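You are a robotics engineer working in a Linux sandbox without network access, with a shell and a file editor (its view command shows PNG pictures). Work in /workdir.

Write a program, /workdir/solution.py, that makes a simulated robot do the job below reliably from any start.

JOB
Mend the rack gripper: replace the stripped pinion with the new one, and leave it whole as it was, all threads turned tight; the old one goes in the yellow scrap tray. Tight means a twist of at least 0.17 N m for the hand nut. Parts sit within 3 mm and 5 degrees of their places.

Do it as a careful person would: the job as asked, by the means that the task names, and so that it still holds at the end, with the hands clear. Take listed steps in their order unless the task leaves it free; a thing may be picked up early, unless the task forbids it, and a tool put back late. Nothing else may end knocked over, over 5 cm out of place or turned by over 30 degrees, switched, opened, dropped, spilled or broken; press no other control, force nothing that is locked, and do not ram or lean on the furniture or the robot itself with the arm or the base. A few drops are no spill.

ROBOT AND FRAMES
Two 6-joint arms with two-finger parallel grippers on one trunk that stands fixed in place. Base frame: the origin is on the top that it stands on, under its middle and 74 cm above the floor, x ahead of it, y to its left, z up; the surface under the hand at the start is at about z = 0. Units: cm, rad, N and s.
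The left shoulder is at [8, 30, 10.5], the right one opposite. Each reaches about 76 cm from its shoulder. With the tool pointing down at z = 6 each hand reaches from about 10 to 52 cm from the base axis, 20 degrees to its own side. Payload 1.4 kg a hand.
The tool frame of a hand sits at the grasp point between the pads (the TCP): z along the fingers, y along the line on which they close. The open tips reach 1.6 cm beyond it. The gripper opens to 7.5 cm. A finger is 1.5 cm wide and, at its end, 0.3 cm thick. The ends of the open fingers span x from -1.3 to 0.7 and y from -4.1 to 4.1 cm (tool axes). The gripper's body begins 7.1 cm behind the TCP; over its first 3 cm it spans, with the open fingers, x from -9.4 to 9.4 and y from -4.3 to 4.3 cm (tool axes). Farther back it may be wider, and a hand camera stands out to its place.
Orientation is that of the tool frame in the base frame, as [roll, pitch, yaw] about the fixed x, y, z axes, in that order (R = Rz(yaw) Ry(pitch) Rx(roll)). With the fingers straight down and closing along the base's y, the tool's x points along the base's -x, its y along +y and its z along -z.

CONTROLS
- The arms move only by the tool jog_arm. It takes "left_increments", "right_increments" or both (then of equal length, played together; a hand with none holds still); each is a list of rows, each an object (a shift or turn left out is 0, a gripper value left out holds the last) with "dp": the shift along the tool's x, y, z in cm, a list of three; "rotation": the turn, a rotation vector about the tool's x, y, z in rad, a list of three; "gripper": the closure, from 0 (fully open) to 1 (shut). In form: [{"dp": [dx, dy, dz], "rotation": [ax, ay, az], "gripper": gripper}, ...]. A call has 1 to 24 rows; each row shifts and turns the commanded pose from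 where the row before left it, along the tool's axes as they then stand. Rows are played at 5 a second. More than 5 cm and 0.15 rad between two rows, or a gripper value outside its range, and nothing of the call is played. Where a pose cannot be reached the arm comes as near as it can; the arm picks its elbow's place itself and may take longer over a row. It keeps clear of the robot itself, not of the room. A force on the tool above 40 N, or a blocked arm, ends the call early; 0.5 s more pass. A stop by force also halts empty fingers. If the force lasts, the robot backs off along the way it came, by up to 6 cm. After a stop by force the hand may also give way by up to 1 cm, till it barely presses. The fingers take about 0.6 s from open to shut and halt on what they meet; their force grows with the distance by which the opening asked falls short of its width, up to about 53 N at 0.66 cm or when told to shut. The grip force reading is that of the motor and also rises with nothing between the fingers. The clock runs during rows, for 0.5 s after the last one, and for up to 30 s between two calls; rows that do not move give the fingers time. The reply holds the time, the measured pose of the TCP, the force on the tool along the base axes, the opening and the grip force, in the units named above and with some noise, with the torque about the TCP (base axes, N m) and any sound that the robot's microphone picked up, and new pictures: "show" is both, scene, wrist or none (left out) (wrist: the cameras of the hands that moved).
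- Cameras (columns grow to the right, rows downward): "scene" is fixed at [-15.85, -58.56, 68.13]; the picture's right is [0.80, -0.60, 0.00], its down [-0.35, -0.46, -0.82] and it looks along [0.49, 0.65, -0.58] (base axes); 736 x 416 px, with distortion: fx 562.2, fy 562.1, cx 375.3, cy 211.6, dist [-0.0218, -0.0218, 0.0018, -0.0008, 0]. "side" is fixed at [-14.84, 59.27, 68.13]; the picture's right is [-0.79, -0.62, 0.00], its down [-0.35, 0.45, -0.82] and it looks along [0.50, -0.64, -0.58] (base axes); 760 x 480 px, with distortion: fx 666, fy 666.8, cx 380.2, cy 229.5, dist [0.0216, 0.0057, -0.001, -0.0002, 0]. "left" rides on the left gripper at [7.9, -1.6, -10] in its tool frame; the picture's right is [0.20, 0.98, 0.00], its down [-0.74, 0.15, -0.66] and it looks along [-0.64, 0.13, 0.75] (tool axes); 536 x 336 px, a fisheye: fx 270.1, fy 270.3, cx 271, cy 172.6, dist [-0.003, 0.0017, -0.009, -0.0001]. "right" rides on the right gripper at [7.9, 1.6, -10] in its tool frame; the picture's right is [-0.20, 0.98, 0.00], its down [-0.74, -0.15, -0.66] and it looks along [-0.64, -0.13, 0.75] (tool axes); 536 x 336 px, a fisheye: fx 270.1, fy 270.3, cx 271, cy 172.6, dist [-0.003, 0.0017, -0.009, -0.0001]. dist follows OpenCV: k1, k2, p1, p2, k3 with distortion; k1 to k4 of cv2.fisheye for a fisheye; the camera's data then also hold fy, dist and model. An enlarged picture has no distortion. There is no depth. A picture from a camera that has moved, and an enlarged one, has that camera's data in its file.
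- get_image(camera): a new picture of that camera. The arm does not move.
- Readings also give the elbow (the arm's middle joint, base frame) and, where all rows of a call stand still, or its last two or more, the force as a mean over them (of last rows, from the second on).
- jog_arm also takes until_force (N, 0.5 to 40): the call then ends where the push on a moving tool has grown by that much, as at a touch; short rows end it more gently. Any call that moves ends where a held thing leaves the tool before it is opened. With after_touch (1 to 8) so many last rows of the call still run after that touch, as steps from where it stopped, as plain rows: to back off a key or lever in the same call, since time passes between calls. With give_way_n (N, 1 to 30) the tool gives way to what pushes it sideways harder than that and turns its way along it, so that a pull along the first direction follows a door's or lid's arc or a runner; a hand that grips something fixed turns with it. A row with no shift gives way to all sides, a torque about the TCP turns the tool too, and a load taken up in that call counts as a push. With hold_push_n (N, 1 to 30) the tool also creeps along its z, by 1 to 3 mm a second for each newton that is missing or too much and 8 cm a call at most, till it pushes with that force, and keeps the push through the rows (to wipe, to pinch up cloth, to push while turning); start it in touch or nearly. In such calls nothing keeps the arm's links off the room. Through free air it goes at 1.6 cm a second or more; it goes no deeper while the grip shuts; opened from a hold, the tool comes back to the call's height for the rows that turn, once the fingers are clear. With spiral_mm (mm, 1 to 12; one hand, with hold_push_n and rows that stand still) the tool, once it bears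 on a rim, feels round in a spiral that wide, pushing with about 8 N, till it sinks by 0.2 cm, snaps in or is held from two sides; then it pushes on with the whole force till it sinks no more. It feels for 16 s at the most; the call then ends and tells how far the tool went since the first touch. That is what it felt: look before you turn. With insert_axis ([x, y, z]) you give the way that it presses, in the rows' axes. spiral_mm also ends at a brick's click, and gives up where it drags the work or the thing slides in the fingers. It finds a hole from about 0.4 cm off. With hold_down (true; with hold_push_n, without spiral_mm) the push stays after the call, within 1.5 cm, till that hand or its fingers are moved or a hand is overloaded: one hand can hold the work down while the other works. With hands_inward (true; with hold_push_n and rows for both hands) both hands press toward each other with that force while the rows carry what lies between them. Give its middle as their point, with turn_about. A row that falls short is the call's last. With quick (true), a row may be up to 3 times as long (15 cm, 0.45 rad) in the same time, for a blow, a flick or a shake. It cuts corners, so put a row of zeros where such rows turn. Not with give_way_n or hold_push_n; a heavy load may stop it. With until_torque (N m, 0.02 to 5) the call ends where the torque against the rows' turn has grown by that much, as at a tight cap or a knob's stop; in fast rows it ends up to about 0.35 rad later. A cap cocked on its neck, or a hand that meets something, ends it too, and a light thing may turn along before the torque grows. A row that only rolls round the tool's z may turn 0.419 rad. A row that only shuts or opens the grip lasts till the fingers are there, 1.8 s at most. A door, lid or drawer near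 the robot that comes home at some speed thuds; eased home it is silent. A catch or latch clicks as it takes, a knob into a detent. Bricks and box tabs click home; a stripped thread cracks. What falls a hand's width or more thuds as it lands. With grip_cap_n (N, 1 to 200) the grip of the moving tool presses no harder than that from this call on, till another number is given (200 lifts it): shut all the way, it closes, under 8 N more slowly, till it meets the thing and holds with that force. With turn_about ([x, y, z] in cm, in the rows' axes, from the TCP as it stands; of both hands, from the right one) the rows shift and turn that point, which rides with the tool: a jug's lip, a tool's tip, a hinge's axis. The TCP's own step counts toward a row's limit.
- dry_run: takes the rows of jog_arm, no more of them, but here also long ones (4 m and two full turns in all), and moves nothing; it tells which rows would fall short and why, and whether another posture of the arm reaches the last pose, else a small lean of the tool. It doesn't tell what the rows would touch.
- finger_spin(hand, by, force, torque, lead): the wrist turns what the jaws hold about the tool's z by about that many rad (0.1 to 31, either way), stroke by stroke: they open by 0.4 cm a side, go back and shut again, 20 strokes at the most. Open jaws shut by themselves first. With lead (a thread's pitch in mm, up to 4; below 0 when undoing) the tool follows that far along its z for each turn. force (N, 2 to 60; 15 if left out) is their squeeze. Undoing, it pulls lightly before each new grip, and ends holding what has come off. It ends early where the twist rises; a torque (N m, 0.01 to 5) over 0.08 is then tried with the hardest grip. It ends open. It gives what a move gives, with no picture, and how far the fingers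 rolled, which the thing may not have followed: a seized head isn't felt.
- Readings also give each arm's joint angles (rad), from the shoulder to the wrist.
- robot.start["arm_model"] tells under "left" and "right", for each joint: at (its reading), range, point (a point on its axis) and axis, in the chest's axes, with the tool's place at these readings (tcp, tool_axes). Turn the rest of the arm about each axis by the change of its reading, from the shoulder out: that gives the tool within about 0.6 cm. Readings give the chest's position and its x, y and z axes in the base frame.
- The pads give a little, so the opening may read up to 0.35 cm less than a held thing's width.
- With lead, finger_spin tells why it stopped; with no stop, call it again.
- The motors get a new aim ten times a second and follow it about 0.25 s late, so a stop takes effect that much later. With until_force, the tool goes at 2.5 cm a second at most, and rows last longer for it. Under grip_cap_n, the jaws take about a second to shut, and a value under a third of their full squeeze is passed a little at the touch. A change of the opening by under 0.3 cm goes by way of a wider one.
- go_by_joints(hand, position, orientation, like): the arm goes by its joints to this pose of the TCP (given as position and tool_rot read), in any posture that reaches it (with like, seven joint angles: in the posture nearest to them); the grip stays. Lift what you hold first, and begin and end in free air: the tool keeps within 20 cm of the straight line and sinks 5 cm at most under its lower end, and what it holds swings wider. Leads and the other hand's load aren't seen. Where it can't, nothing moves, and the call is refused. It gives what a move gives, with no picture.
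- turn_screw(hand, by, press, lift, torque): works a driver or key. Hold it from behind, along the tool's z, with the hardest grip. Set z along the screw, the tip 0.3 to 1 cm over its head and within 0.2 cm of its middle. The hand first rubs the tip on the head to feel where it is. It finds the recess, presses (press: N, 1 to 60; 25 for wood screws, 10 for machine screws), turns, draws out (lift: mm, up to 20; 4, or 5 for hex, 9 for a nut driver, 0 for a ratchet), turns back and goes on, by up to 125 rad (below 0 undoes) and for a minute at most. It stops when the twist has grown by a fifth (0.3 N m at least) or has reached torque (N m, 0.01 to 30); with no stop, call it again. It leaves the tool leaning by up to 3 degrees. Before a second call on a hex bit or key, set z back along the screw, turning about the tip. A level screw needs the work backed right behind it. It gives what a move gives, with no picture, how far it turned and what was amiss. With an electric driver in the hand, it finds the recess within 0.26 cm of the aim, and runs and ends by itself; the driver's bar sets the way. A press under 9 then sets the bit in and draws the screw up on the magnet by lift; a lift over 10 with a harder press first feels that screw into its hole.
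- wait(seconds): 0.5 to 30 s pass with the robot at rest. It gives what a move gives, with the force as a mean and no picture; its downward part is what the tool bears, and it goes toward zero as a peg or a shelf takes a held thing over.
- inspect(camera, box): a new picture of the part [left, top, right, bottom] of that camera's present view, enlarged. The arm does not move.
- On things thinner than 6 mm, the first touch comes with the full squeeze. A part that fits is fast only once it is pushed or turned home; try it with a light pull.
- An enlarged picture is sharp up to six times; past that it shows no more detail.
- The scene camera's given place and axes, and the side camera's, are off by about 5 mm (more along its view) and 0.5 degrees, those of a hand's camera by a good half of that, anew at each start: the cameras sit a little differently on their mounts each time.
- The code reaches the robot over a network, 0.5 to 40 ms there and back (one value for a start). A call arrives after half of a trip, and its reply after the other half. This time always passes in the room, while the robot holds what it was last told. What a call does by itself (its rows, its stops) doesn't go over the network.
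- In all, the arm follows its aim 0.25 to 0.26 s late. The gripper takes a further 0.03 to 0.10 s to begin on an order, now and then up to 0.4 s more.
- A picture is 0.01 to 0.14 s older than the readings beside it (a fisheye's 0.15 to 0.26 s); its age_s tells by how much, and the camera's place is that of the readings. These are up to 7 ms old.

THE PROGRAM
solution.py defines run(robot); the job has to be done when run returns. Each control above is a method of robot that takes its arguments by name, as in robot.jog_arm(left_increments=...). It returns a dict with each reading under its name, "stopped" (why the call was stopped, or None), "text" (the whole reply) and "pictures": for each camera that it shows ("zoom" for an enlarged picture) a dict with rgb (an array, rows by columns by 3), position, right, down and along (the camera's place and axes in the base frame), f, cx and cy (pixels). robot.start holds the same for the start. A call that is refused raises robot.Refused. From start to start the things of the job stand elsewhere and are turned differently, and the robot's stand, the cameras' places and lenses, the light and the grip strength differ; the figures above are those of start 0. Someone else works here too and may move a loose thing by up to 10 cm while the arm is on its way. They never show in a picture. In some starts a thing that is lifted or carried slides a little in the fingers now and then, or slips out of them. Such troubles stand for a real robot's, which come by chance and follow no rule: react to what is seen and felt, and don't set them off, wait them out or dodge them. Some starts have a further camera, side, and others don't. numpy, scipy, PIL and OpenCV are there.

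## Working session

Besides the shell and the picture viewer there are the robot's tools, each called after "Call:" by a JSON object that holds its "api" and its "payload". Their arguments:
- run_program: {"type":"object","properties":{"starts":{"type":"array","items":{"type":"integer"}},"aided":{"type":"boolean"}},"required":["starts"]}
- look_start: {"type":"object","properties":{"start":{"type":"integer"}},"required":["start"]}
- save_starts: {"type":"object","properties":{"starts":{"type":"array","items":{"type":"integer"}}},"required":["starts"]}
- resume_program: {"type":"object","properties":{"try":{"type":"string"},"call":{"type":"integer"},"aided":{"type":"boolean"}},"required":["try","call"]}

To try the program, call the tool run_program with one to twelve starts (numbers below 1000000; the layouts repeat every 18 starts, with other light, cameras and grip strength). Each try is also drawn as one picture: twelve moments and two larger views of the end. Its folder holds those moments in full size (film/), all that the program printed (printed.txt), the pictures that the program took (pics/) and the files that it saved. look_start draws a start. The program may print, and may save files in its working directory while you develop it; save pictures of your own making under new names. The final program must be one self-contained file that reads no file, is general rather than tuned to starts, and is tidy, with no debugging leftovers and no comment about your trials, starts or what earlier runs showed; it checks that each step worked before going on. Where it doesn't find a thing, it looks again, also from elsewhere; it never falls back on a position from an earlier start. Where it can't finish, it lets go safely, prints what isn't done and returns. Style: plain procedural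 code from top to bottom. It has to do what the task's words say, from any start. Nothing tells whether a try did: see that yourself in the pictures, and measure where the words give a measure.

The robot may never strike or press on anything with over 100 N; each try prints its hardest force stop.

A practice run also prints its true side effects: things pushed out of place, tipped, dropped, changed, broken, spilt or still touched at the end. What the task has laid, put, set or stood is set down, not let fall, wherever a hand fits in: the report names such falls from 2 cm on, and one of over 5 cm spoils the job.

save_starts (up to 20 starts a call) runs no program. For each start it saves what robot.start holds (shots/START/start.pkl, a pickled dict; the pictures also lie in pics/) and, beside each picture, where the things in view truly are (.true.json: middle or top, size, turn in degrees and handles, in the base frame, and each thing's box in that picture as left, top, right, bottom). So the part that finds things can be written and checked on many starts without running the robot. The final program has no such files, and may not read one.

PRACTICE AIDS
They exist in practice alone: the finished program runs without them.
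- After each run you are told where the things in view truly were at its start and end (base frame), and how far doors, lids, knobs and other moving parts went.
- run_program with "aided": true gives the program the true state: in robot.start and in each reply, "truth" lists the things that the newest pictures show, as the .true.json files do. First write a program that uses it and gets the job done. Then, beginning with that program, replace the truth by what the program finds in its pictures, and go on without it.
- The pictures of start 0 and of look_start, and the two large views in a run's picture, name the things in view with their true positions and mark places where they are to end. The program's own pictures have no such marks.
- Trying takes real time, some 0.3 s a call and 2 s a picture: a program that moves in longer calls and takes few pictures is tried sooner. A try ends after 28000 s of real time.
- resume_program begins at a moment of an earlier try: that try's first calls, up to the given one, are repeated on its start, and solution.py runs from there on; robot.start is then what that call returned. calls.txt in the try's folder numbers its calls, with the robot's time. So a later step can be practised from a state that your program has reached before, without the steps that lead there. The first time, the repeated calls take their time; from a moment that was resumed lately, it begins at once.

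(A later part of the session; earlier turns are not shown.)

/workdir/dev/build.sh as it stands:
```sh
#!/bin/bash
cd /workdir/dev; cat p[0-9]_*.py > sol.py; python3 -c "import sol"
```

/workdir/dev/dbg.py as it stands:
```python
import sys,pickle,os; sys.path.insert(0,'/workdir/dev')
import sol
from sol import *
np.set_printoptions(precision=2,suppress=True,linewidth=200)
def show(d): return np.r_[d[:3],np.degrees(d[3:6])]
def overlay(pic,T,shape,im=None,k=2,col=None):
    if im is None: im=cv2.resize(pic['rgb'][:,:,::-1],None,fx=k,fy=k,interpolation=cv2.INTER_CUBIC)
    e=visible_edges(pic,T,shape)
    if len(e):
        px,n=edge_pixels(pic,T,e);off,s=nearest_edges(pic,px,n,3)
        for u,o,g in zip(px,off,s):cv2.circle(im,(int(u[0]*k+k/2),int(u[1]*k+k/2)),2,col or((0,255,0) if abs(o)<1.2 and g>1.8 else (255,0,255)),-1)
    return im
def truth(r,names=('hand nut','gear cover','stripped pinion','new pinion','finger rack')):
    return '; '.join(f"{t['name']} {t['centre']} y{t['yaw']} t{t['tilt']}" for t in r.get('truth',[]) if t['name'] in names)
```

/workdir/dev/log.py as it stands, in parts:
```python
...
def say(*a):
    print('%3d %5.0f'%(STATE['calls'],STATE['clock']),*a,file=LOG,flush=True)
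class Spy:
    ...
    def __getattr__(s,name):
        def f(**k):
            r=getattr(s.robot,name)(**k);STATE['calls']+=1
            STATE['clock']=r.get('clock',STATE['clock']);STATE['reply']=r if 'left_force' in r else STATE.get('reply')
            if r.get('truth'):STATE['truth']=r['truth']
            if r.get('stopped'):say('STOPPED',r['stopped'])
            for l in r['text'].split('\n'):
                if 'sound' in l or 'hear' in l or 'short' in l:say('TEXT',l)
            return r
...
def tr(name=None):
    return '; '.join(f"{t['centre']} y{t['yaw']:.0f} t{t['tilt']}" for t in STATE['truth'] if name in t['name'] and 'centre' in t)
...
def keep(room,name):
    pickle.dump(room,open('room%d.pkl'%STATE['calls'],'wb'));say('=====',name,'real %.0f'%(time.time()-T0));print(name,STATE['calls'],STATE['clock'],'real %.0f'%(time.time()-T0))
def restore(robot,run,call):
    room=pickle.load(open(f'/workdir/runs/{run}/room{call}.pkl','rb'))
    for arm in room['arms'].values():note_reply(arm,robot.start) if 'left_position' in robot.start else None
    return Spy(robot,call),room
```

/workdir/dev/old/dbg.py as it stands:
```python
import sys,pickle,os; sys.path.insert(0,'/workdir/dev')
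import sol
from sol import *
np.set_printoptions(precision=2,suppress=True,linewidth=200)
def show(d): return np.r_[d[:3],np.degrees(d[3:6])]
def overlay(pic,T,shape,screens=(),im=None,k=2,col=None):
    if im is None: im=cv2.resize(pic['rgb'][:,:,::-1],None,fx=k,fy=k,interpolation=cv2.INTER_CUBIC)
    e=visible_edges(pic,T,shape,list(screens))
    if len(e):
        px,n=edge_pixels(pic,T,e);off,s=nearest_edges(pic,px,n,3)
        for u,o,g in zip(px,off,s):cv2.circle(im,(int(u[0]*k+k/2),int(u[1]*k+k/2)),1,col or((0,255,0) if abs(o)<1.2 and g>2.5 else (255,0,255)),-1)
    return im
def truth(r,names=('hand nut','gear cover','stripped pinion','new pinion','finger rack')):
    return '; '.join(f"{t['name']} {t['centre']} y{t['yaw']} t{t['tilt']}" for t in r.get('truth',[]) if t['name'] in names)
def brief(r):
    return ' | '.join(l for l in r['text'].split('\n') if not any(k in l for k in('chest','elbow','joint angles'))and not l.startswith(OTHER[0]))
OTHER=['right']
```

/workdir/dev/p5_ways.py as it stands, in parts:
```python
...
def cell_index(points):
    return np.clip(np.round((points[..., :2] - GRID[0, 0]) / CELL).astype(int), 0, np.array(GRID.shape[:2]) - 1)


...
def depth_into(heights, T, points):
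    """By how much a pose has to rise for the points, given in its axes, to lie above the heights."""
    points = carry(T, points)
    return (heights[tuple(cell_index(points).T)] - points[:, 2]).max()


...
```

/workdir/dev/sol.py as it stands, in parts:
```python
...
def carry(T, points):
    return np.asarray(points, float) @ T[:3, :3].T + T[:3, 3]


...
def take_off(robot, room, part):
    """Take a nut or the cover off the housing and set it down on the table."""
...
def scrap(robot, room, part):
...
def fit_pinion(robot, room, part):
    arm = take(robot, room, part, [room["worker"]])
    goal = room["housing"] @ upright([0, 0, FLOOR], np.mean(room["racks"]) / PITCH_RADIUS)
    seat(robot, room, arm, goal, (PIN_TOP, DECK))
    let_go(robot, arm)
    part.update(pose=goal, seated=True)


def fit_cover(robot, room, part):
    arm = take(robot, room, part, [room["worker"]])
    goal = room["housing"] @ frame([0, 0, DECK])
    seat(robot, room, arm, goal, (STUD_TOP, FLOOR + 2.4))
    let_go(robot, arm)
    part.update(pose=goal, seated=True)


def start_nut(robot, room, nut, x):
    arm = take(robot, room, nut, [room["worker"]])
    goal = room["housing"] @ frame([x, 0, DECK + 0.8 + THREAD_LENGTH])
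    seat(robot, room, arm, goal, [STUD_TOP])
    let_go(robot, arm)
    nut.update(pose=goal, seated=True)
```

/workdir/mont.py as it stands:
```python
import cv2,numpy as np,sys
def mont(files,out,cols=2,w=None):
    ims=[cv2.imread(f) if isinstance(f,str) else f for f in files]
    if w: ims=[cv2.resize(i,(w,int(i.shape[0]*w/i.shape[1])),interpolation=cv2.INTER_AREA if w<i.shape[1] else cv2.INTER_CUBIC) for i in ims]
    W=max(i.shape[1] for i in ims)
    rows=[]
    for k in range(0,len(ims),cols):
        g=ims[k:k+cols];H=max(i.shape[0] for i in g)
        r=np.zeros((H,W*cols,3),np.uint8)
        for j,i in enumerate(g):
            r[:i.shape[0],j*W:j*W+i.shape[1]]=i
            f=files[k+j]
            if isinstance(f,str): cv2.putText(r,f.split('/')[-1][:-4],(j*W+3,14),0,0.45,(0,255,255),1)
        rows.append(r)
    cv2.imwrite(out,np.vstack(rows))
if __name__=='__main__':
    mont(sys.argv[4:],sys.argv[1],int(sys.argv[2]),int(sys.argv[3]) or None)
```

```bash
cd /workdir; cat runs/014_start13/log.txt | cut -c1-230
```

```text
  1     2     glide left [25.   31.52 15.  ] y-0.0 t0.0 err [ 0.11 -0.1   0.17 -0.09 -0.52 -0.03] F[2.1, -0.3, -0.6] Mz0.04 o7.5 g0.1
  2     2 mount q0.99 [ 0.13  0.21 -0.24 -0.12 -0.19 -0.1 ]
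  3     4     glide right [ 25.   -31.48  15.  ] y-0.0 t0.0 err [ 0.06 -0.08 -0.01  0.02 -0.   -0.09] F[2.2, 0.6, 1.1] Mz-0.02 o7.5 g0.1
  4     4 mount q0.99 [ 0.23 -0.14  0.01  0.09  0.14 -0.01]
  7     4 housing q0.84 [28.4  4.   0. ] y0.6 t0.0
  9     4   tray spot 2.8 [ 17.4 -22.    0.4] y-0.0 t0.0
  9     4   tray spot 6.0 [ 19.  -17.8   0.4] y-0.0 t0.0
  9     4 tray [ 19.  -17.8   0.4] y-0.0 t0.0 [18.9, -17.3, 1.5] y-75 t0
 12     4   sight scene new pinion True q0.97 [28.54 22.94 -1.03] y2.8 t0.0 true [29.1, 23.7, 1.2] y-11 t0
 13    11     travel left [25.79  7.03 15.5 ] y-49.3 t0.0 err [-0.07  0.1  -0.12  0.08  0.34  0.25]
 15    15     arrive left [28.4  4.  13. ] y19.5 t0.0 err [ 0.11 -0.11  0.21 -0.06 -0.01 -0.04]
 17    21     arrive left [28.4  4.  13. ] y-118.0 t0.0 err [-0.04 -0.02  0.02 -0.02  0.16 -0.12]
 19    26     arrive left [28.4  4.  13. ] y-49.3 t0.0 err [ 0.08 -0.   -0.15  0.22 -0.19 -0.09]
 20    26 calibrated left q0.86 [29.08  4.75  0.  ] y-0.9 t0.0 [29.0, 5.0, 3.6] y-90 t0 [ 31.07   2.88   0.64 -18.62  34.4   -8.35]
 22    26   bearings q0.86 [-0.01 -0.03 -0.02  0.22  0.01 -0.05] err [ 0.08 -0.   -0.15  0.22 -0.19 -0.09]
 22    26 racks [-0. -0.] [29.7, 6.8, 7.0] y-90 t0; [28.3, 3.2, 7.0] y90 t0
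 22    26 ===== survey real 46
 24    26   tray spot 2.8 [ 17.2 -22.    0.4] y-0.0 t0.0
 24    26   tray spot 5.9 [ 19.  -17.8   0.4] y-0.0 t0.0
 24    26 spot near nut [18.   4.4  0. ] y-0.9 t0.0
 26    32     arrive left [25.78  4.8   9.55] y-0.9 t0.0 err [-0.04 -0.07  0.12 -0.43 -0.09 -0.13]
 27    32   bearings q0.88 [-0.05  0.07  0.04 -0.27 -0.59  0.02] err [-0.04 -0.07  0.11 -0.43 -0.09 -0.13]
 28    34     glide left [25.78  4.8   7.8 ] y-0.9 t0.0 err [ 0.04  0.07 -0.    0.1  -0.06  0.09] F[0.0, -0.8, 1.4] Mz0.0 o3.5 g0.0
 29    36     stroke err [ 0.04 -0.03 -0.02  0.03  0.02  0.08] F[0.7, 0.0, -0.6] Mz0.03 o3.5 g0.0 [25.7, 5.0, 6.6] y-90 t0; [32.3, 5.0, 6.6] y-90 t0
 30    40     stroke err [-0.21 -0.15 -0.19 -0.39  0.27 -0.75] F[0.3, -1.4, 0.0] Mz-0.02 o2.35 g55.2 [25.7, 5.0, 6.7] y152 t0; [32.3, 5.0, 6.6] y-90 t0
 31    44     stroke err [ 0.03 -0.02 -0.01  0.04 -0.09  0.09] F[1.5, -3.6, -0.2] Mz0.04 o3.56 g0.1 [25.7, 5.0, 6.7] y152 t0; [32.3, 5.0, 6.6] y-90 t0
 32    47     stroke err [-0.21 -0.16 -0.19 -0.07  0.27 -1.09] F[-0.2, 1.3, 0.3] Mz-0.06 o2.32 g55.8 [25.7, 5.0, 6.7] y35 t0; [32.3, 5.0, 6.6] y-90 t0
 33    51     stroke err [-0.08 -0.16  0.05 -0.1   0.12 -0.03] F[0.9, -2.0, -0.1] Mz0.03 o3.53 g0.0 [25.7, 5.0, 6.7] y34 t0; [32.3, 5.0, 6.6] y-90 t0
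 34    54     stroke err [-0.18 -0.08 -0.13 -0.16  0.19 -1.09] F[-0.3, -0.6, 0.1] Mz-0.02 o2.21 g49.3 [25.7, 5.0, 6.8] y-89 t0; [32.3, 5.0, 6.6] y-90 t0
 35    58     stroke err [-0.1   0.06 -0.04 -0.1   0.01  0.32] F[0.8, -1.8, 1.2] Mz0.0 o3.53 g0.1 [25.7, 5.0, 6.8] y-89 t0; [32.3, 5.0, 6.6] y-90 t0
 36    61     stroke err [-0.13 -0.01 -0.2  -0.19  0.4  -1.04] F[-1.4, -0.3, 0.5] Mz-0.08 o2.38 g47.5 [25.7, 5.0, 6.9] y153 t0; [32.3, 5.0, 6.6] y-90 t0
 37    65     stroke err [ 0.05  0.02 -0.02 -0.15  0.23 -0.03] F[1.1, -2.2, 0.1] Mz0.03 o3.58 g0.1 [25.7, 5.0, 6.9] y153 t0; [32.3, 5.0, 6.6] y-90 t0
 38    68     stroke err [-0.2  -0.14 -0.19 -0.12  0.04 -0.79] F[1.3, -1.8, 0.3] Mz-0.06 o2.32 g54.7 [25.7, 5.0, 6.9] y37 t0; [32.3, 5.0, 6.6] y-90 t0
 39    72     stroke err [ 0.02 -0.03  0.01 -0.08  0.01 -0.03] F[1.1, -1.9, 0.7] Mz0.01 o3.53 g0.0 [25.7, 5.0, 6.9] y37 t0; [32.3, 5.0, 6.6] y-90 t0
 40    75     stroke err [-0.17 -0.14 -0.21 -0.4   0.35 -1.09] F[0.5, -0.8, -0.3] Mz-0.03 o2.24 g51.3 [25.7, 5.0, 7.0] y-89 t0; [32.3, 5.0, 6.6] y-90 t0
 41    79     stroke err [ 0.02  0.03 -0.02  0.04  0.02 -0.2 ] F[-0.5, -0.2, -0.3] Mz0.0 o3.53 g0.0 [25.7, 5.0, 7.0] y-88 t0; [32.3, 5.0, 6.6] y-90 t0
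 42    82     stroke err [-0.18 -0.13 -0.17 -0.32  0.12 -0.8 ] F[1.0, -1.5, 1.0] Mz-0.05 o2.38 g47.3 [25.7, 5.0, 7.1] y153 t0; [32.3, 5.0, 6.6] y-90 t0
 43    86     stroke err [-0.17 -0.01 -0.01 -0.27 -0.01 -0.02] F[-0.7, -0.8, 0.4] Mz0.02 o3.58 g0.1 [25.7, 5.0, 7.1] y154 t0; [32.3, 5.0, 6.6] y-90 t0
 44    90     stroke err [-0.08  0.08 -0.16  0.24  0.1  -0.91] F[-0.4, -0.6, -0.6] Mz-0.01 o2.3 g55.0 [25.7, 5.0, 7.1] y37 t0; [32.3, 5.0, 6.6] y-90 t0
 45    93     stroke err [ 0.09 -0.08  0.03  0.04 -0.09  0.03] F[-0.2, -0.9, 0.7] Mz0.02 o3.5 g0.0 [25.7, 5.0, 7.1] y37 t0; [32.3, 5.0, 6.6] y-90 t0
 46    97     stroke err [-0.16 -0.18 -0.05 -0.52  0.43 -0.3 ] F[0.5, -2.7, 0.3] Mz0.03 o2.24 g52.0 [25.7, 5.0, 7.3] y-87 t0; [32.3, 5.0, 6.6] y-90 t0
 47    98     glide left [25.78  4.8   9.  ] y68.4 t0.0 err [-0.22 -0.06 -0.25 -0.4   0.44 -0.24] F[-0.5, 0.2, -0.7] Mz-0.03 o2.24 g51.9
 48    99     glide left [25.78  4.8  10.  ] y68.4 t0.0 err [-0.33  0.07 -0.3  -0.05  0.55 -0.18] F[1.0, 1.2, -1.0] Mz0.02 o2.24 g51.9
 49   104     travel left [18.   4.4  2.8] y-87.0 t0.7 err [ 0.03  0.2   0.05  0.22 -0.43 -0.05]
 50   105     glide left [18.    4.4   1.55] y-87.0 t0.7 err [ 0.08  0.1   0.33  0.12 -0.33 -0.39] F[1.3, -0.4, 5.1] Mz0.02 o2.24 g51.8
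 51   106     glide left [18.    4.4   1.83] y-87.0 t0.7 err [ 0.03  0.12  0.1   0.23 -0.32 -0.51] F[0.2, 0.3, -0.2] Mz0.06 o2.24 g52.1
 53   109     glide left [18.    4.4   3.83] y-87.0 t0.7 err [ 0.01  0.26 -0.21  0.41 -0.2  -0.56] F[0.0, -0.3, -1.4] Mz0.02 o3.22 g0.0
 54   109   sight left near nut True q0.89 [18.1   4.23  0.18] y-156.1 t0.0 true [18.3, 4.5, 0.7] y117 t0; [32.3, 5.0, 6.6] y-90 t0
 54   109 ===== near nut real 205
 56   109   tray spot 2.8 [ 17.2 -22.    0.4] y-0.0 t0.0
 56   109   tray spot 5.9 [ 19.  -17.8   0.4] y-0.0 t0.0
 56   109 spot far nut [18.  10.8  0. ] y-0.9 t0.0
 58   115     arrive left [32.38  4.7   9.55] y-0.9 t0.0 err [ 0.03  0.11 -0.2   0.02  0.45 -0.02]
 59   115   bearings q0.71 [ 0.11 -0.04  0.04 -0.02  0.69  0.04] err [ 0.04  0.11 -0.2   0.02  0.45 -0.02]
 60   118     arrive left [32.38  4.7   9.55] y-0.9 t0.0 err [ 0.08  0.02  0.09 -0.08  0.04  0.02]
 61   118   bearings q0.66 [ 0.04 -0.   -0.08  0.03  0.14  0.04] err [ 0.08  0.02  0.09 -0.08  0.04  0.03]
 62   119     glide left [32.38  4.7   7.8 ] y-0.9 t0.0 err [ 0.08  0.02  0.04  0.01 -0.22 -0.1 ] F[0.7, -2.0, 0.6] Mz0.02 o3.53 g0.1
 63   122     stroke err [ 0.15 -0.01  0.03  0.26 -0.51 -0.09] F[0.0, -2.7, -0.4] Mz0.07 o3.53 g0.0 [18.3, 4.5, 0.7] y117 t0; [32.3, 5.0, 6.6] y-90 t0
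 64   125     stroke err [-0.05 -0.35 -0.05 -0.28 -0.28 -0.49] F[1.0, -0.8, 1.0] Mz-0.03 o2.24 g54.0 [18.3, 4.5, 0.7] y117 t0; [32.3, 5.0, 6.7] y145 t0
 65   129     stroke err [ 0.    0.08  0.02  0.1  -0.2   0.03] F[1.5, -1.7, 1.0] Mz0.01 o3.53 g0.1 [18.3, 4.5, 0.7] y117 t0; [32.3, 5.0, 6.7] y145 t0
 66   132     stroke err [-0.01 -0.19 -0.1   0.16 -0.2  -0.43] F[1.9, -1.1, 1.9] Mz-0.02 o2.35 g45.7 [18.3, 4.5, 0.7] y117 t0; [32.3, 5.0, 6.7] y22 t0
 67   136     stroke err [-0.02 -0.03 -0.04  0.3  -0.07 -0.1 ] F[1.7, -2.6, 0.6] Mz0.07 o3.53 g0.3 [18.3, 4.5, 0.7] y117 t0; [32.3, 5.0, 6.7] y22 t0
 68   140     stroke err [ 0.04 -0.07 -0.16 -0.13 -0.43 -0.43] F[4.2, -3.7, 0.8] Mz-0.06 o2.38 g46.6 [18.3, 4.5, 0.7] y117 t0; [32.3, 5.0, 6.8] y-99 t0
 69   143     stroke err [ 0.09 -0.03 -0.05  0.02 -0.16  0.03] F[0.9, -0.8, 1.7] Mz0.06 o3.58 g0.2 [18.3, 4.5, 0.7] y117 t0; [32.3, 5.0, 6.8] y-99 t0
 70   147     stroke err [ 0.01 -0.26 -0.17 -0.45 -0.05 -0.56] F[0.5, 0.0, 1.7] Mz-0.02 o2.24 g49.6 [18.3, 4.5, 0.7] y117 t0; [32.3, 5.0, 6.9] y144 t0
 71   150     stroke err [-0.11  0.05 -0.09 -0.06  0.05  0.14] F[1.2, -2.9, 1.6] Mz0.01 o3.53 g0.0 [18.3, 4.5, 0.7] y117 t0; [32.3, 5.0, 6.9] y144 t0
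 72   154     stroke err [ 0.06 -0.05 -0.23  0.07 -0.11 -0.72] F[-0.5, -0.7, 0.2] Mz-0.06 o2.35 g45.1 [18.3, 4.5, 0.7] y117 t0; [32.3, 5.0, 6.9] y21 t0
 73   157     stroke err [-0.    0.15 -0.04  0.19 -0.11  0.19] F[1.5, -1.4, 0.7] Mz0.01 o3.53 g0.1 [18.3, 4.5, 0.7] y117 t0; [32.3, 5.0, 6.9] y20 t0
 74   161     stroke err [ 0.05 -0.18 -0.2  -0.09 -0.02 -0.61] F[1.3, -1.7, 0.4] Mz-0.08 o2.38 g47.1 [18.3, 4.5, 0.7] y117 t0; [32.3, 5.0, 7.0] y-102 t0
 75   164     stroke err [-0.07  0.12  0.01 -0.05  0.05 -0.03] F[1.5, -2.1, 1.0] Mz0.03 o3.58 g0.0 [18.3, 4.5, 0.7] y117 t0; [32.3, 5.0, 7.0] y-102 t0
 76   168     stroke err [ 0.05 -0.13 -0.12 -0.16 -0.3  -0.43] F[1.5, -1.4, 3.1] Mz-0.06 o2.27 g53.9 [18.3, 4.5, 0.7] y117 t0; [32.3, 5.0, 7.1] y139 t0
 77   171     stroke err [-0.    0.1  -0.07  0.06  0.09  0.14] F[1.7, -2.7, 1.5] Mz0.05 o3.58 g0.0 [18.3, 4.5, 0.7] y117 t0; [32.3, 5.0, 7.1] y138 t0
 78   175     stroke err [ 0.02 -0.22 -0.18 -0.24 -0.4  -0.54] F[2.5, -1.7, 0.8] Mz-0.04 o2.24 g54.3 [18.3, 4.5, 0.7] y117 t0; [32.3, 5.0, 7.1] y10 t0
 79   178     stroke err [-0.03  0.02 -0.05  0.01 -0.11 -0.09] F[1.8, -2.5, 0.9] Mz-0.02 o3.53 g0.0 [18.3, 4.5, 0.7] y117 t0; [32.3, 5.0, 7.1] y10 t0
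 80   182     stroke err [ 0.04 -0.16 -0.2   0.08 -0.06 -0.67] F[0.3, -0.4, 0.0] Mz-0.05 o2.35 g46.3 [18.3, 4.5, 0.7] y117 t0; [32.3, 5.0, 7.2] y-113 t0
 81   183     glide left [32.38  4.7   9.  ] y76.5 t0.0 err [-0.03 -0.04 -0.76  0.25  0.19 -0.33] F[-0.4, -0.2, -4.6] Mz-0.02 o2.35 g45.1
 82   184     glide left [32.38  4.7   8.4 ] y76.5 t0.0 err [ 0.04 -0.09 -0.2   0.1   0.05 -0.39] F[1.8, 0.1, 1.4] Mz-0.01 o2.35 g44.9
 83   187     stroke err [-0.02  0.15 -0.04 -0.01 -0.05  0.03] F[0.6, -2.7, 0.7] Mz0.04 o3.53 g0.1 [18.3, 4.5, 0.7] y117 t0; [32.3, 5.0, 7.2] y-113 t0
 84   191     stroke err [ 0.01 -0.15 -0.07 -0.47  0.13 -0.33] F[1.5, -1.7, 1.1] Mz0.0 o2.38 g47.8 [18.3, 4.5, 0.7] y117 t0; [32.3, 5.0, 7.3] y125 t1
 85   192     glide left [32.38  4.7   9.  ] y76.5 t0.0 err [-0.05 -0.06 -0.33 -0.33  0.21 -0.22] F[-0.1, -0.7, -1.4] Mz-0.04 o2.38 g46.4
 86   193     glide left [32.38  4.7  10.  ] y76.5 t0.0 err [-0.27  0.08 -0.39 -0.05  0.67 -0.29] F[-0.4, 0.1, -1.9] Mz-0.04 o2.38 g46.6
 88   200     travel left [18.   10.8   2.78] y178.1 t0.5 err [-0.12  0.03  0.05  0.06  0.32 -0.49]
 89   202     glide left [18.   10.8   1.53] y178.1 t0.5 err [-0.08 -0.1   0.42  0.06  0.26 -0.49] F[-1.0, 1.0, 7.4] Mz-0.03 o2.38 g47.2
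 90   203     glide left [18.  10.8  1.9] y178.1 t0.5 err [-0.07 -0.13  0.17 -0.12 -0.07 -0.59] F[0.8, -0.7, -0.1] Mz-0.05 o2.38 g46.6
 92   205     glide left [18.   10.8   3.99] y178.1 t0.5 err [-0.15  0.13 -0.19  0.12  0.03 -0.54] F[0.7, -0.1, -0.7] Mz0.0 o3.39 g0.1
 93   205   sight left far nut True q0.93 [17.88 10.71  0.28] y101.4 t0.0 true [18.3, 4.5, 0.7] y117 t0; [17.9, 11.1, 0.7] y-133 t0
 93   205 ===== far nut real 379
 95   205   tray spot 2.6 [ 17.09 -21.94   0.4 ] y-0.0 t0.0
 95   205   tray spot 6.0 [ 19.  -17.8   0.4] y-0.0 t0.0
 95   205 spot cover [ 8.4 10.8  0. ] y-0.9 t0.0
 98   214     arrive left [29.08  4.75  9.15] y-0.9 t0.0 err [ 0.03  0.01 -0.04 -0.21  0.01  0.3 ]
 99   214   bearings q0.73 [-0.14  0.01 -0.02  0.29 -0.24 -0.12] err [ 0.03  0.01 -0.04 -0.21  0.01  0.3 ]
100   217     arrive left [29.08  4.75  9.15] y-0.9 t0.0 err [-0.01 -0.04  0.12 -0.25 -0.16 -0.05]
101   217   bearings q0.68 [ 0.03 -0.01  0.04 -0.09 -0.03  0.02] err [-0.01 -0.04  0.12 -0.25 -0.16 -0.05]
102   219     glide left [29.08  4.75  6.9 ] y-0.9 t0.0 err [ 0.05 -0.07 -0.07 -0.16  0.04  0.08] F[-0.8, 0.0, 1.7] Mz0.0 o6.47 g0.0
104   223     glide left [29.08  4.75  9.65] y-0.9 t0.0 err [-0.13  0.13 -0.4   0.47  0.72  0.06] F[-0.5, -0.7, -0.8] Mz-0.02 o5.49 g55.6
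104   223 ===== error real 401
```

```bash
cd /workdir; ls runs/014_start13 | head -80; tail -12 runs/014_start13/calls.txt | cut -c1-200; cd runs/014_start13; python3 ../../mont.py ../../v/a.png 2 800 f027.jpg f061.jpg f099.jpg f101.jpg
```

```text
calls.txt
f002.jpg
f002.pkl
f004.jpg
f004.pkl
f007.jpg
f007.pkl
f012.jpg
f012.pkl
f014.jpg
f014.pkl
f016.jpg
f016.pkl
f018.jpg
f018.pkl
f020.jpg
f020.pkl
f022.jpg
f022.pkl
f027.jpg
f027.pkl
f054.jpg
f054.pkl
f059.jpg
f059.pkl
f061.jpg
f061.pkl
f093.jpg
f093.pkl
f099.jpg
f099.pkl
f101.jpg
f101.pkl
film
film.png
log.txt
pics
printed.txt
room104.pkl
room22.pkl
room54.pkl
room93.pkl
solution.py
93 205.0 s inspect
94 205.1 s get_image
95 205.1 s get_image
96 206.3 s jog_arm
97 211.8 s jog_arm
98 214.5 s jog_arm
99 214.5 s inspect
100 216.9 s jog_arm
101 216.9 s inspect
102 219.0 s jog_arm
103 220.4 s jog_arm
104 222.6 s jog_arm
```

View /workdir/v/a.png

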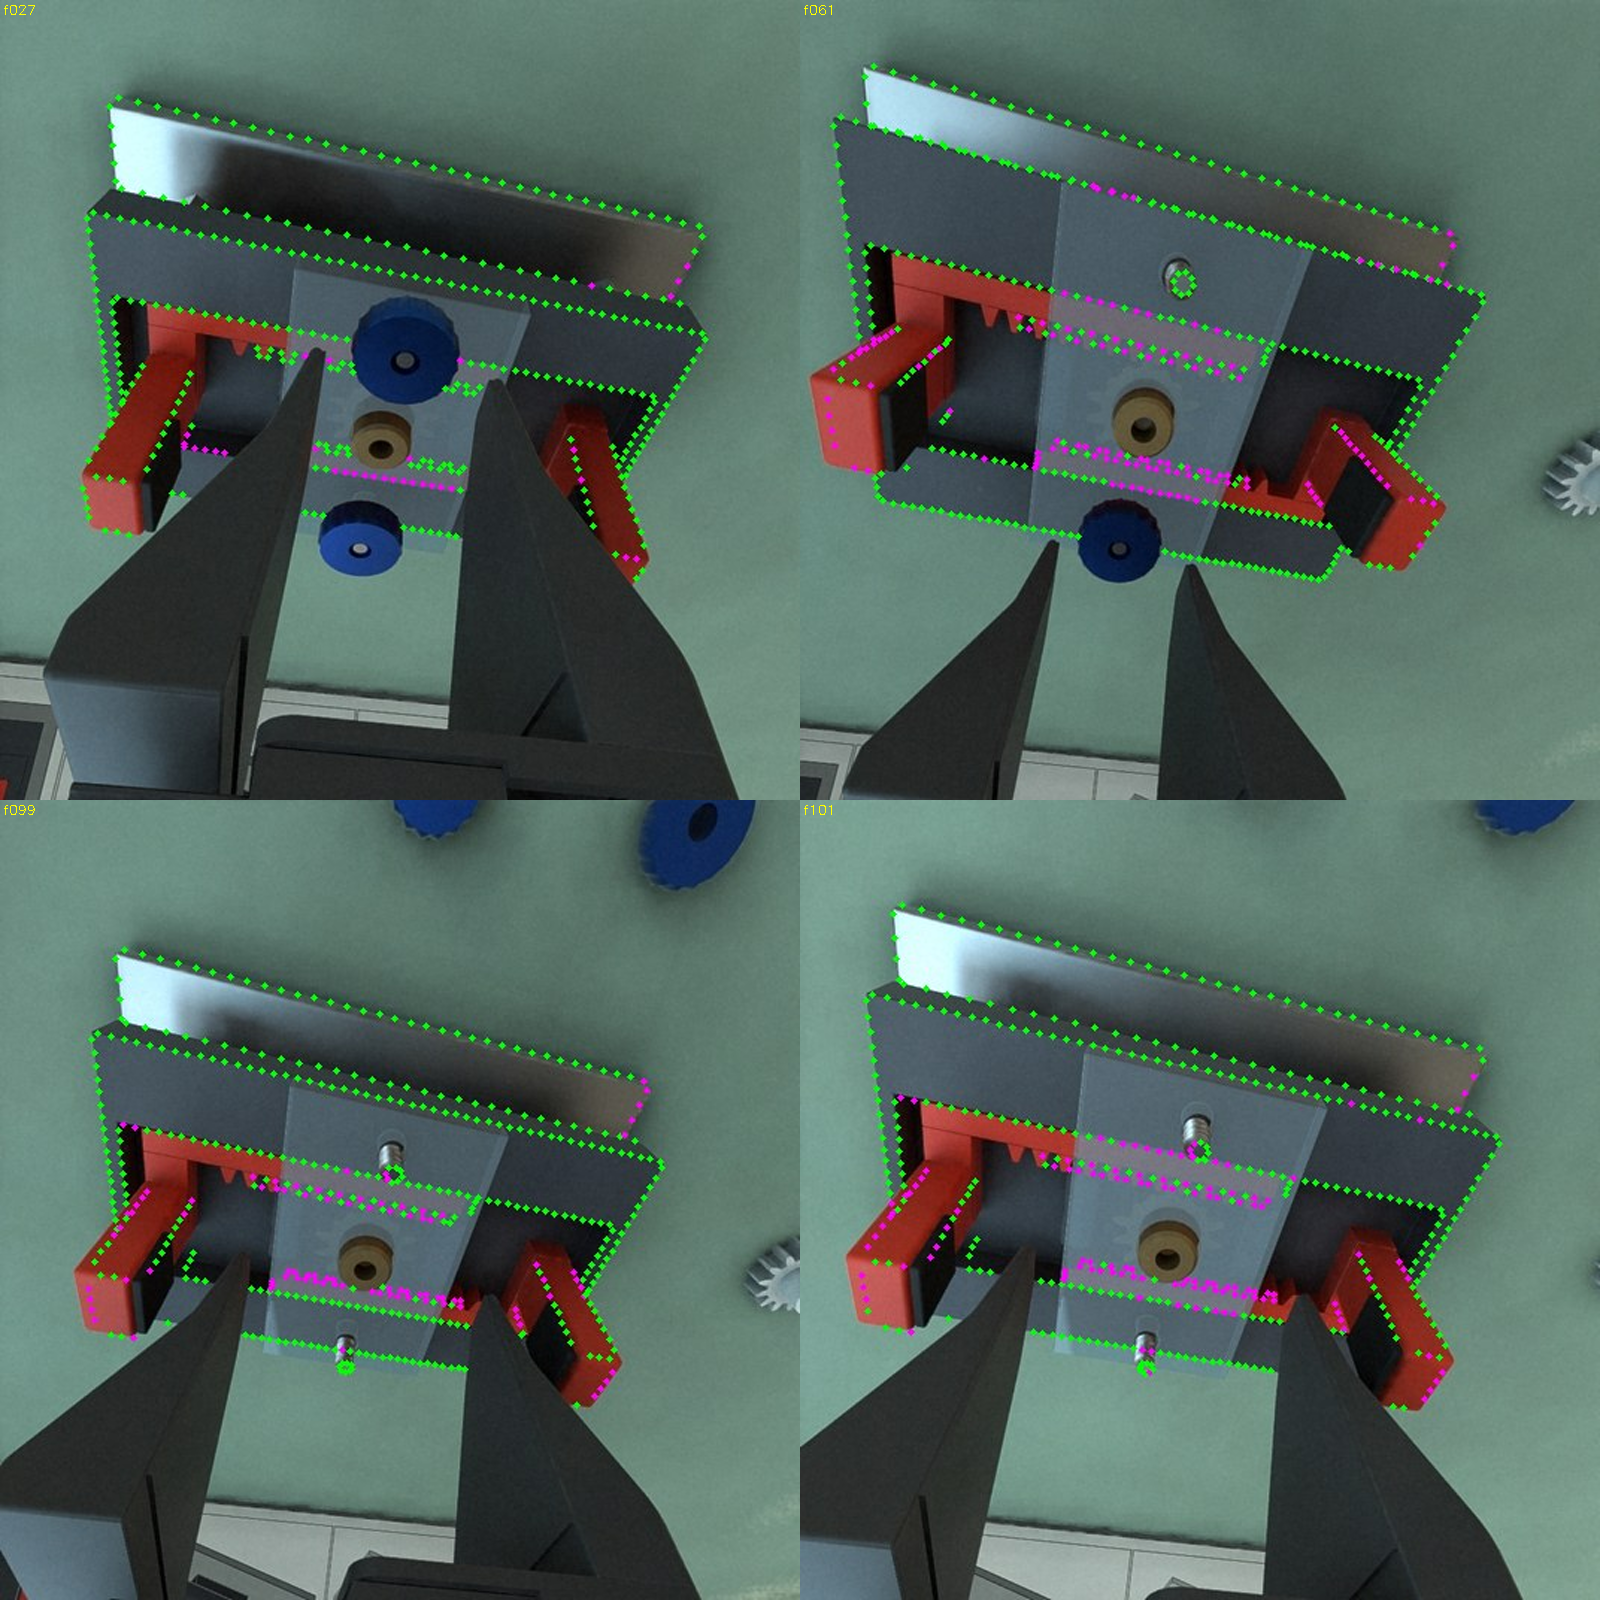

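```bash
cd /workdir; python3 - <<'E'
p='dev/log.py';s=open(p).read()
s=s.replace('''            if r.get('truth'):STATE['truth']=r['truth']
''','''            if r.get('truth'):
                STATE['truth']=r['truth'];now=tr('finger rack')
                if now.count(';') and now!=STATE.get('racks'):say('RACKS',now);STATE['racks']=now
''')
open(p,'w').write(s)
p='dev/p5_ways.py';s=open(p).read()
s=s.replace('''    points = carry(T, points)
    return (heights[tuple(cell_index(points).T)] - points[:, 2]).max()
''','''    points = carry(T, points)
    return (heights[tuple(cell_index(points).T)] - np.maximum(points[:, 2], 0)).max()
''')
open(p,'w').write(s)
E
grep -n "depth_into" dev/p*.py; bash dev/build.sh
cat > solution.py <<'E'
import sys; sys.path.insert(0,'/workdir/dev')
from log import *
def run(robot):
    robot,room=restore(robot,'014_start13',22)
    try:
        near,far,cover,old,new=room['parts']
        for p in(near,far,cover):sol.take_off(robot,room,p);keep(room,p['name'])
        sol.scrap(robot,room,old);keep(room,'scrap')
        sol.fit_pinion(robot,room,new);keep(room,'pinion')
        sol.fit_cover(robot,room,cover);keep(room,'cover')
        sol.start_nut(robot,room,near,-3.3);keep(room,'nut')
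    except Exception:
        keep(room,'error');traceback.print_exc(file=sys.stdout)
E
```

```text
dev/p5_ways.py:45:def depth_into(heights, T, points):
dev/p5_ways.py:58:        margin = max([0] + [m for m in wider if depth_into(wider[m], T, points) < 0.02])
dev/p5_ways.py:100:        levels = np.array([pose[2, 3] + depth_into(heights, pose, points) for pose in poses])
```

Call:
{"api": "resume_program", "payload": {"try": "014_start13", "call": 22, "aided": true}}

```text
start 13: the program ran to its end; ended at 224 s after 81 calls; force stops 0; side effects: none; picture: runs/015_start13/film.png
truly, at the start (base frame, cm): finger rack middle [29.7, 6.8, 7.0], turned -90.0 degrees; finger rack middle [28.3, 3.2, 7.0], turned 90.0 degrees; new pinion middle [29.1, 23.7, 1.2], turned -11.0 degrees; gear cover middle [29.0, 5.0, 5.6], turned -90.0 degrees; hand nut middle [25.7, 5.0, 6.6], turned -90.0 degrees; hand nut middle [32.3, 5.0, 6.6], turned -90.0 degrees; stripped pinion middle [29.0, 5.0, 5.3], turned -90.0 degrees; yellow scrap tray top [18.9, -17.3, 0.4], turned -75.0 degrees; scrap tray middle [18.9, -17.3, 1.5], turned -75.0 degrees; gripper housing middle [29.0, 5.0, 3.6], turned -90.0 degrees; parts bin middle [62.0, -47.0, 6.3], turned -94.0 degrees; leaflet middle [62.6, -2.1, 13.3], turned -88.0 degrees; steel parts dish middle [63.0, 55.0, 2.1], turned -90.0 degrees
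truly, at the end (base frame, cm): finger rack middle [29.8, 6.8, 7.0], turned -90.0 degrees; finger rack middle [28.3, 3.2, 7.0], turned 90.0 degrees; new pinion middle [29.1, 23.7, 1.2], turned -11.0 degrees; gear cover middle [18.4, 6.2, 1.1], turned -84.0 degrees; hand nut middle [17.8, 3.2, 0.8], turned 104.0 degrees; hand nut middle [17.9, 11.1, 0.7], turned -132.0 degrees; stripped pinion middle [29.0, 5.0, 5.3], turned -90.0 degrees; yellow scrap tray top [18.9, -17.3, 0.4], turned -75.0 degrees; gripper housing middle [29.0, 5.0, 3.6], turned -90.0 degrees; scrap tray middle [18.9, -17.3, 1.5], turned -75.0 degrees; parts bin middle [62.0, -47.0, 6.3], turned -94.0 degrees
near nut 54 108.0 real 170
far nut 93 205.3 real 340
error 103 224.0 real 366
Traceback (most recent call last):
  File "solution.py", line 7, in run
    for p in(near,far,cover):sol.take_off(robot,room,p);keep(room,p['name'])
                             ~~~~~~~~~~~~^^^^^^^^^^^^^^
  File "/workdir/dev/sol.py", line 1237, in take_off
    set_down(robot, room, arm, place)
    ~~~~~~~~^^^^^^^^^^^^^^^^^^^^^^^^^
  File "/workdir/dev/sol.py", line 1072, in set_down
    travel(robot, room, arm, raised(tool, 1))
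    ~~~~~~^^^^^^^^^^^^^^^^^^^^^^^^^^^^^^^^^^^
  File "/workdir/dev/log.py", line 29, in g
    r=f(*a,**k)
  File "/workdir/dev/sol.py", line 709, in travel
    play(robot, arm, way + way[-1:])
    ~~~~^^^^^^^^^^^^^^^^^^^^^^^^^^^^
  File "/workdir/dev/sol.py", line 552, in play
    raise Trouble(f"the {part['name']} slipped out of the fingers")
sol.Trouble: the cover slipped out of the fingers
```

```bash
cd /workdir; grep -v "stroke err" runs/015_start13/log.txt | cut -c1-230; tail -8 runs/015_start13/calls.txt; ls runs/015_start13/film
```

```text
 23     0 RACKS [29.7, 6.8, 7.0] y-90 t0; [28.3, 3.2, 7.0] y90 t0
 24     0   tray spot 2.8 [ 17.2 -22.    0.4] y-0.0 t0.0
 24     0   tray spot 5.9 [ 19.  -17.8   0.4] y-0.0 t0.0
 24     0 spot near nut [18.   4.4  0. ] y-0.9 t0.0
 26    31     arrive left [25.78  4.8   9.55] y-0.9 t0.0 err [-0.02  0.    0.16 -0.43 -0.21  0.05]
 27    31   bearings q0.88 [-0.05  0.05  0.03 -0.28 -0.58  0.1 ] err [-0.02  0.01  0.16 -0.43 -0.21  0.05]
 28    33     glide left [25.78  4.8   7.8 ] y-0.9 t0.0 err [ 0.01 -0.03 -0.09  0.11  0.12 -0.06] F[0.2, -0.5, 1.1] Mz0.04 o3.5 g0.1
 47    97     glide left [25.78  4.8   9.  ] y68.4 t0.0 err [-0.24  0.02 -0.17 -0.08  0.46 -0.32] F[-0.5, -0.4, -0.9] Mz-0.02 o2.24 g52.2
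 48    99     glide left [25.78  4.8  10.  ] y68.4 t0.0 err [-0.26  0.06 -0.2   0.06  0.52 -0.21] F[-0.3, 0.3, -1.7] Mz-0.02 o2.24 g52.4
 49   103     travel left [18.    4.4   2.84] y-87.3 t0.5 err [ 0.07  0.09  0.    0.31 -0.29 -0.4 ]
 50   105     glide left [18.    4.4   1.59] y-87.3 t0.5 err [ 0.05  0.11  0.24  0.42 -0.28 -0.4 ] F[0.6, -0.7, 4.3] Mz0.01 o2.24 g52.4
 51   106     glide left [18.    4.4   1.78] y-87.3 t0.5 err [ 0.07  0.14  0.09  0.42 -0.28 -0.4 ] F[-0.3, -1.1, 1.8] Mz-0.05 o2.24 g52.2
 53   108     glide left [18.    4.4   3.75] y-87.3 t0.5 err [ 0.04  0.34 -0.21  0.47 -0.16 -0.28] F[0.9, 0.8, -0.2] Mz0.02 o3.22 g0.0
 54   108   sight left near nut True q0.88 [18.13  4.41  0.22] y-157.9 t0.0 true [18.3, 4.7, 0.7] y117 t0; [32.3, 5.0, 6.6] y-90 t0
 54   108 ===== near nut real 170
 56   108   tray spot 2.8 [ 17.2 -22.    0.4] y-0.0 t0.0
 56   108   tray spot 5.9 [ 19.  -17.8   0.4] y-0.0 t0.0
 56   108 spot far nut [18.  10.8  0. ] y-0.9 t0.0
 58   114     arrive left [32.38  4.7   9.55] y-0.9 t0.0 err [ 0.09  0.16 -0.12  0.01  0.34  0.24]
 59   114   bearings q0.88 [ 0.07  0.02  0.05 -0.11  0.36 -0.15] err [ 0.09  0.16 -0.12  0.01  0.34  0.24]
 60   117     arrive left [32.38  4.7   9.55] y-0.9 t0.0 err [ 0.03  0.07 -0.04  0.15 -0.46  0.15]
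 61   117   bearings q0.81 [ 0.01 -0.   -0.03  0.06  0.22 -0.07] err [ 0.03  0.07 -0.04  0.16 -0.46  0.15]
 62   118     glide left [32.38  4.7   7.8 ] y-0.9 t0.0 err [ 0.09  0.02  0.27  0.06 -0.28 -0.26] F[1.3, -0.5, 0.8] Mz0.01 o3.53 g0.0
 81   183     glide left [32.38  4.7   9.  ] y76.5 t0.0 err [-0.1  -0.11 -0.69  0.07  0.4  -0.67] F[0.0, -0.1, -4.7] Mz-0.02 o2.35 g46.1
 82   184     glide left [32.38  4.7   8.4 ] y76.5 t0.0 err [-0.04 -0.15 -0.11  0.08  0.22 -0.55] F[0.8, -1.1, 1.5] Mz-0.02 o2.35 g45.8
 84   191 RACKS [29.8, 6.8, 7.0] y-90 t0; [28.3, 3.2, 7.0] y90 t0
 85   192     glide left [32.38  4.7   9.  ] y76.5 t0.0 err [-0.14 -0.02 -0.37 -0.04  0.24 -0.38] F[-0.3, 0.4, -1.9] Mz0.04 o2.38 g46.7
 86   193     glide left [32.38  4.7  10.  ] y76.5 t0.0 err [-0.3   0.15 -0.35  0.22  0.59 -0.27] F[0.2, 0.1, -1.2] Mz0.0 o2.38 g46.3
 88   200     travel left [18.   10.8   2.76] y178.2 t0.2 err [-0.15  0.03  0.01 -0.24  0.22 -0.47]
 89   202     glide left [18.   10.8   1.51] y178.2 t0.2 err [-0.13 -0.07  0.36  0.22  0.26 -0.37] F[-2.2, 0.5, 6.6] Mz0.01 o2.38 g47.1
 90   203     glide left [18.   10.8   1.81] y178.2 t0.2 err [-0.09 -0.05  0.11  0.1   0.27 -0.25] F[-0.9, -0.1, -0.8] Mz-0.05 o2.38 g47.3
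 92   205     glide left [18.   10.8   3.88] y178.2 t0.2 err [-0.18  0.13 -0.15 -0.01  0.27 -0.36] F[0.5, -0.7, -0.5] Mz-0.03 o3.39 g0.0
 93   205   sight left far nut True q0.92 [17.86 10.77  0.25] y101.7 t0.0 true [18.3, 4.7, 0.7] y117 t0; [17.9, 11.1, 0.7] y-132 t0
 93   205 ===== far nut real 340
 95   205   tray spot 2.6 [ 17.09 -21.94   0.4 ] y-0.0 t0.0
 95   205   tray spot 6.0 [ 18.88 -17.84   0.4 ] y-0.0 t0.0
 95   205 spot cover [ 8.4 10.8  0. ] y-0.9 t0.0
 98   215     arrive left [29.08  4.75  9.15] y-0.9 t0.0 err [ 0.    0.02 -0.11  0.11  0.18  0.36]
 99   215   bearings q0.84 [-0.09  0.01 -0.01  0.07 -0.26  0.04] err [ 0.    0.02 -0.11  0.11  0.17  0.36]
100   217     glide left [29.08  4.75  6.9 ] y-0.9 t0.0 err [-0.02 -0.01  0.09  0.03 -0.19 -0.33] F[0.9, 0.2, 1.9] Mz0.04 o6.47 g0.0
102   221     glide left [29.08  4.75  9.65] y-0.9 t0.0 err [-0.13  0.16 -0.28  0.44  0.61 -0.13] F[-0.6, -0.3, -1.3] Mz0.03 o5.49 g55.9
103   224 STOPPED stopped in row 13 (left hand): the held thing left the tool; the commanded pose is now the measured one
103   224 ===== error real 366
96 206.9 s jog_arm
97 212.4 s jog_arm
98 215.1 s jog_arm
99 215.1 s inspect
100 217.3 s jog_arm
101 218.8 s jog_arm
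102 220.9 s jog_arm
103 224.0 s jog_arm
00_0s.png
01_21s.png
02_31s.png
03_54s.png
04_75s.png
05_89s.png
06_108s.png
07_121s.png
08_143s.png
09_175s.png
10_199s.png
11_224s.png
```

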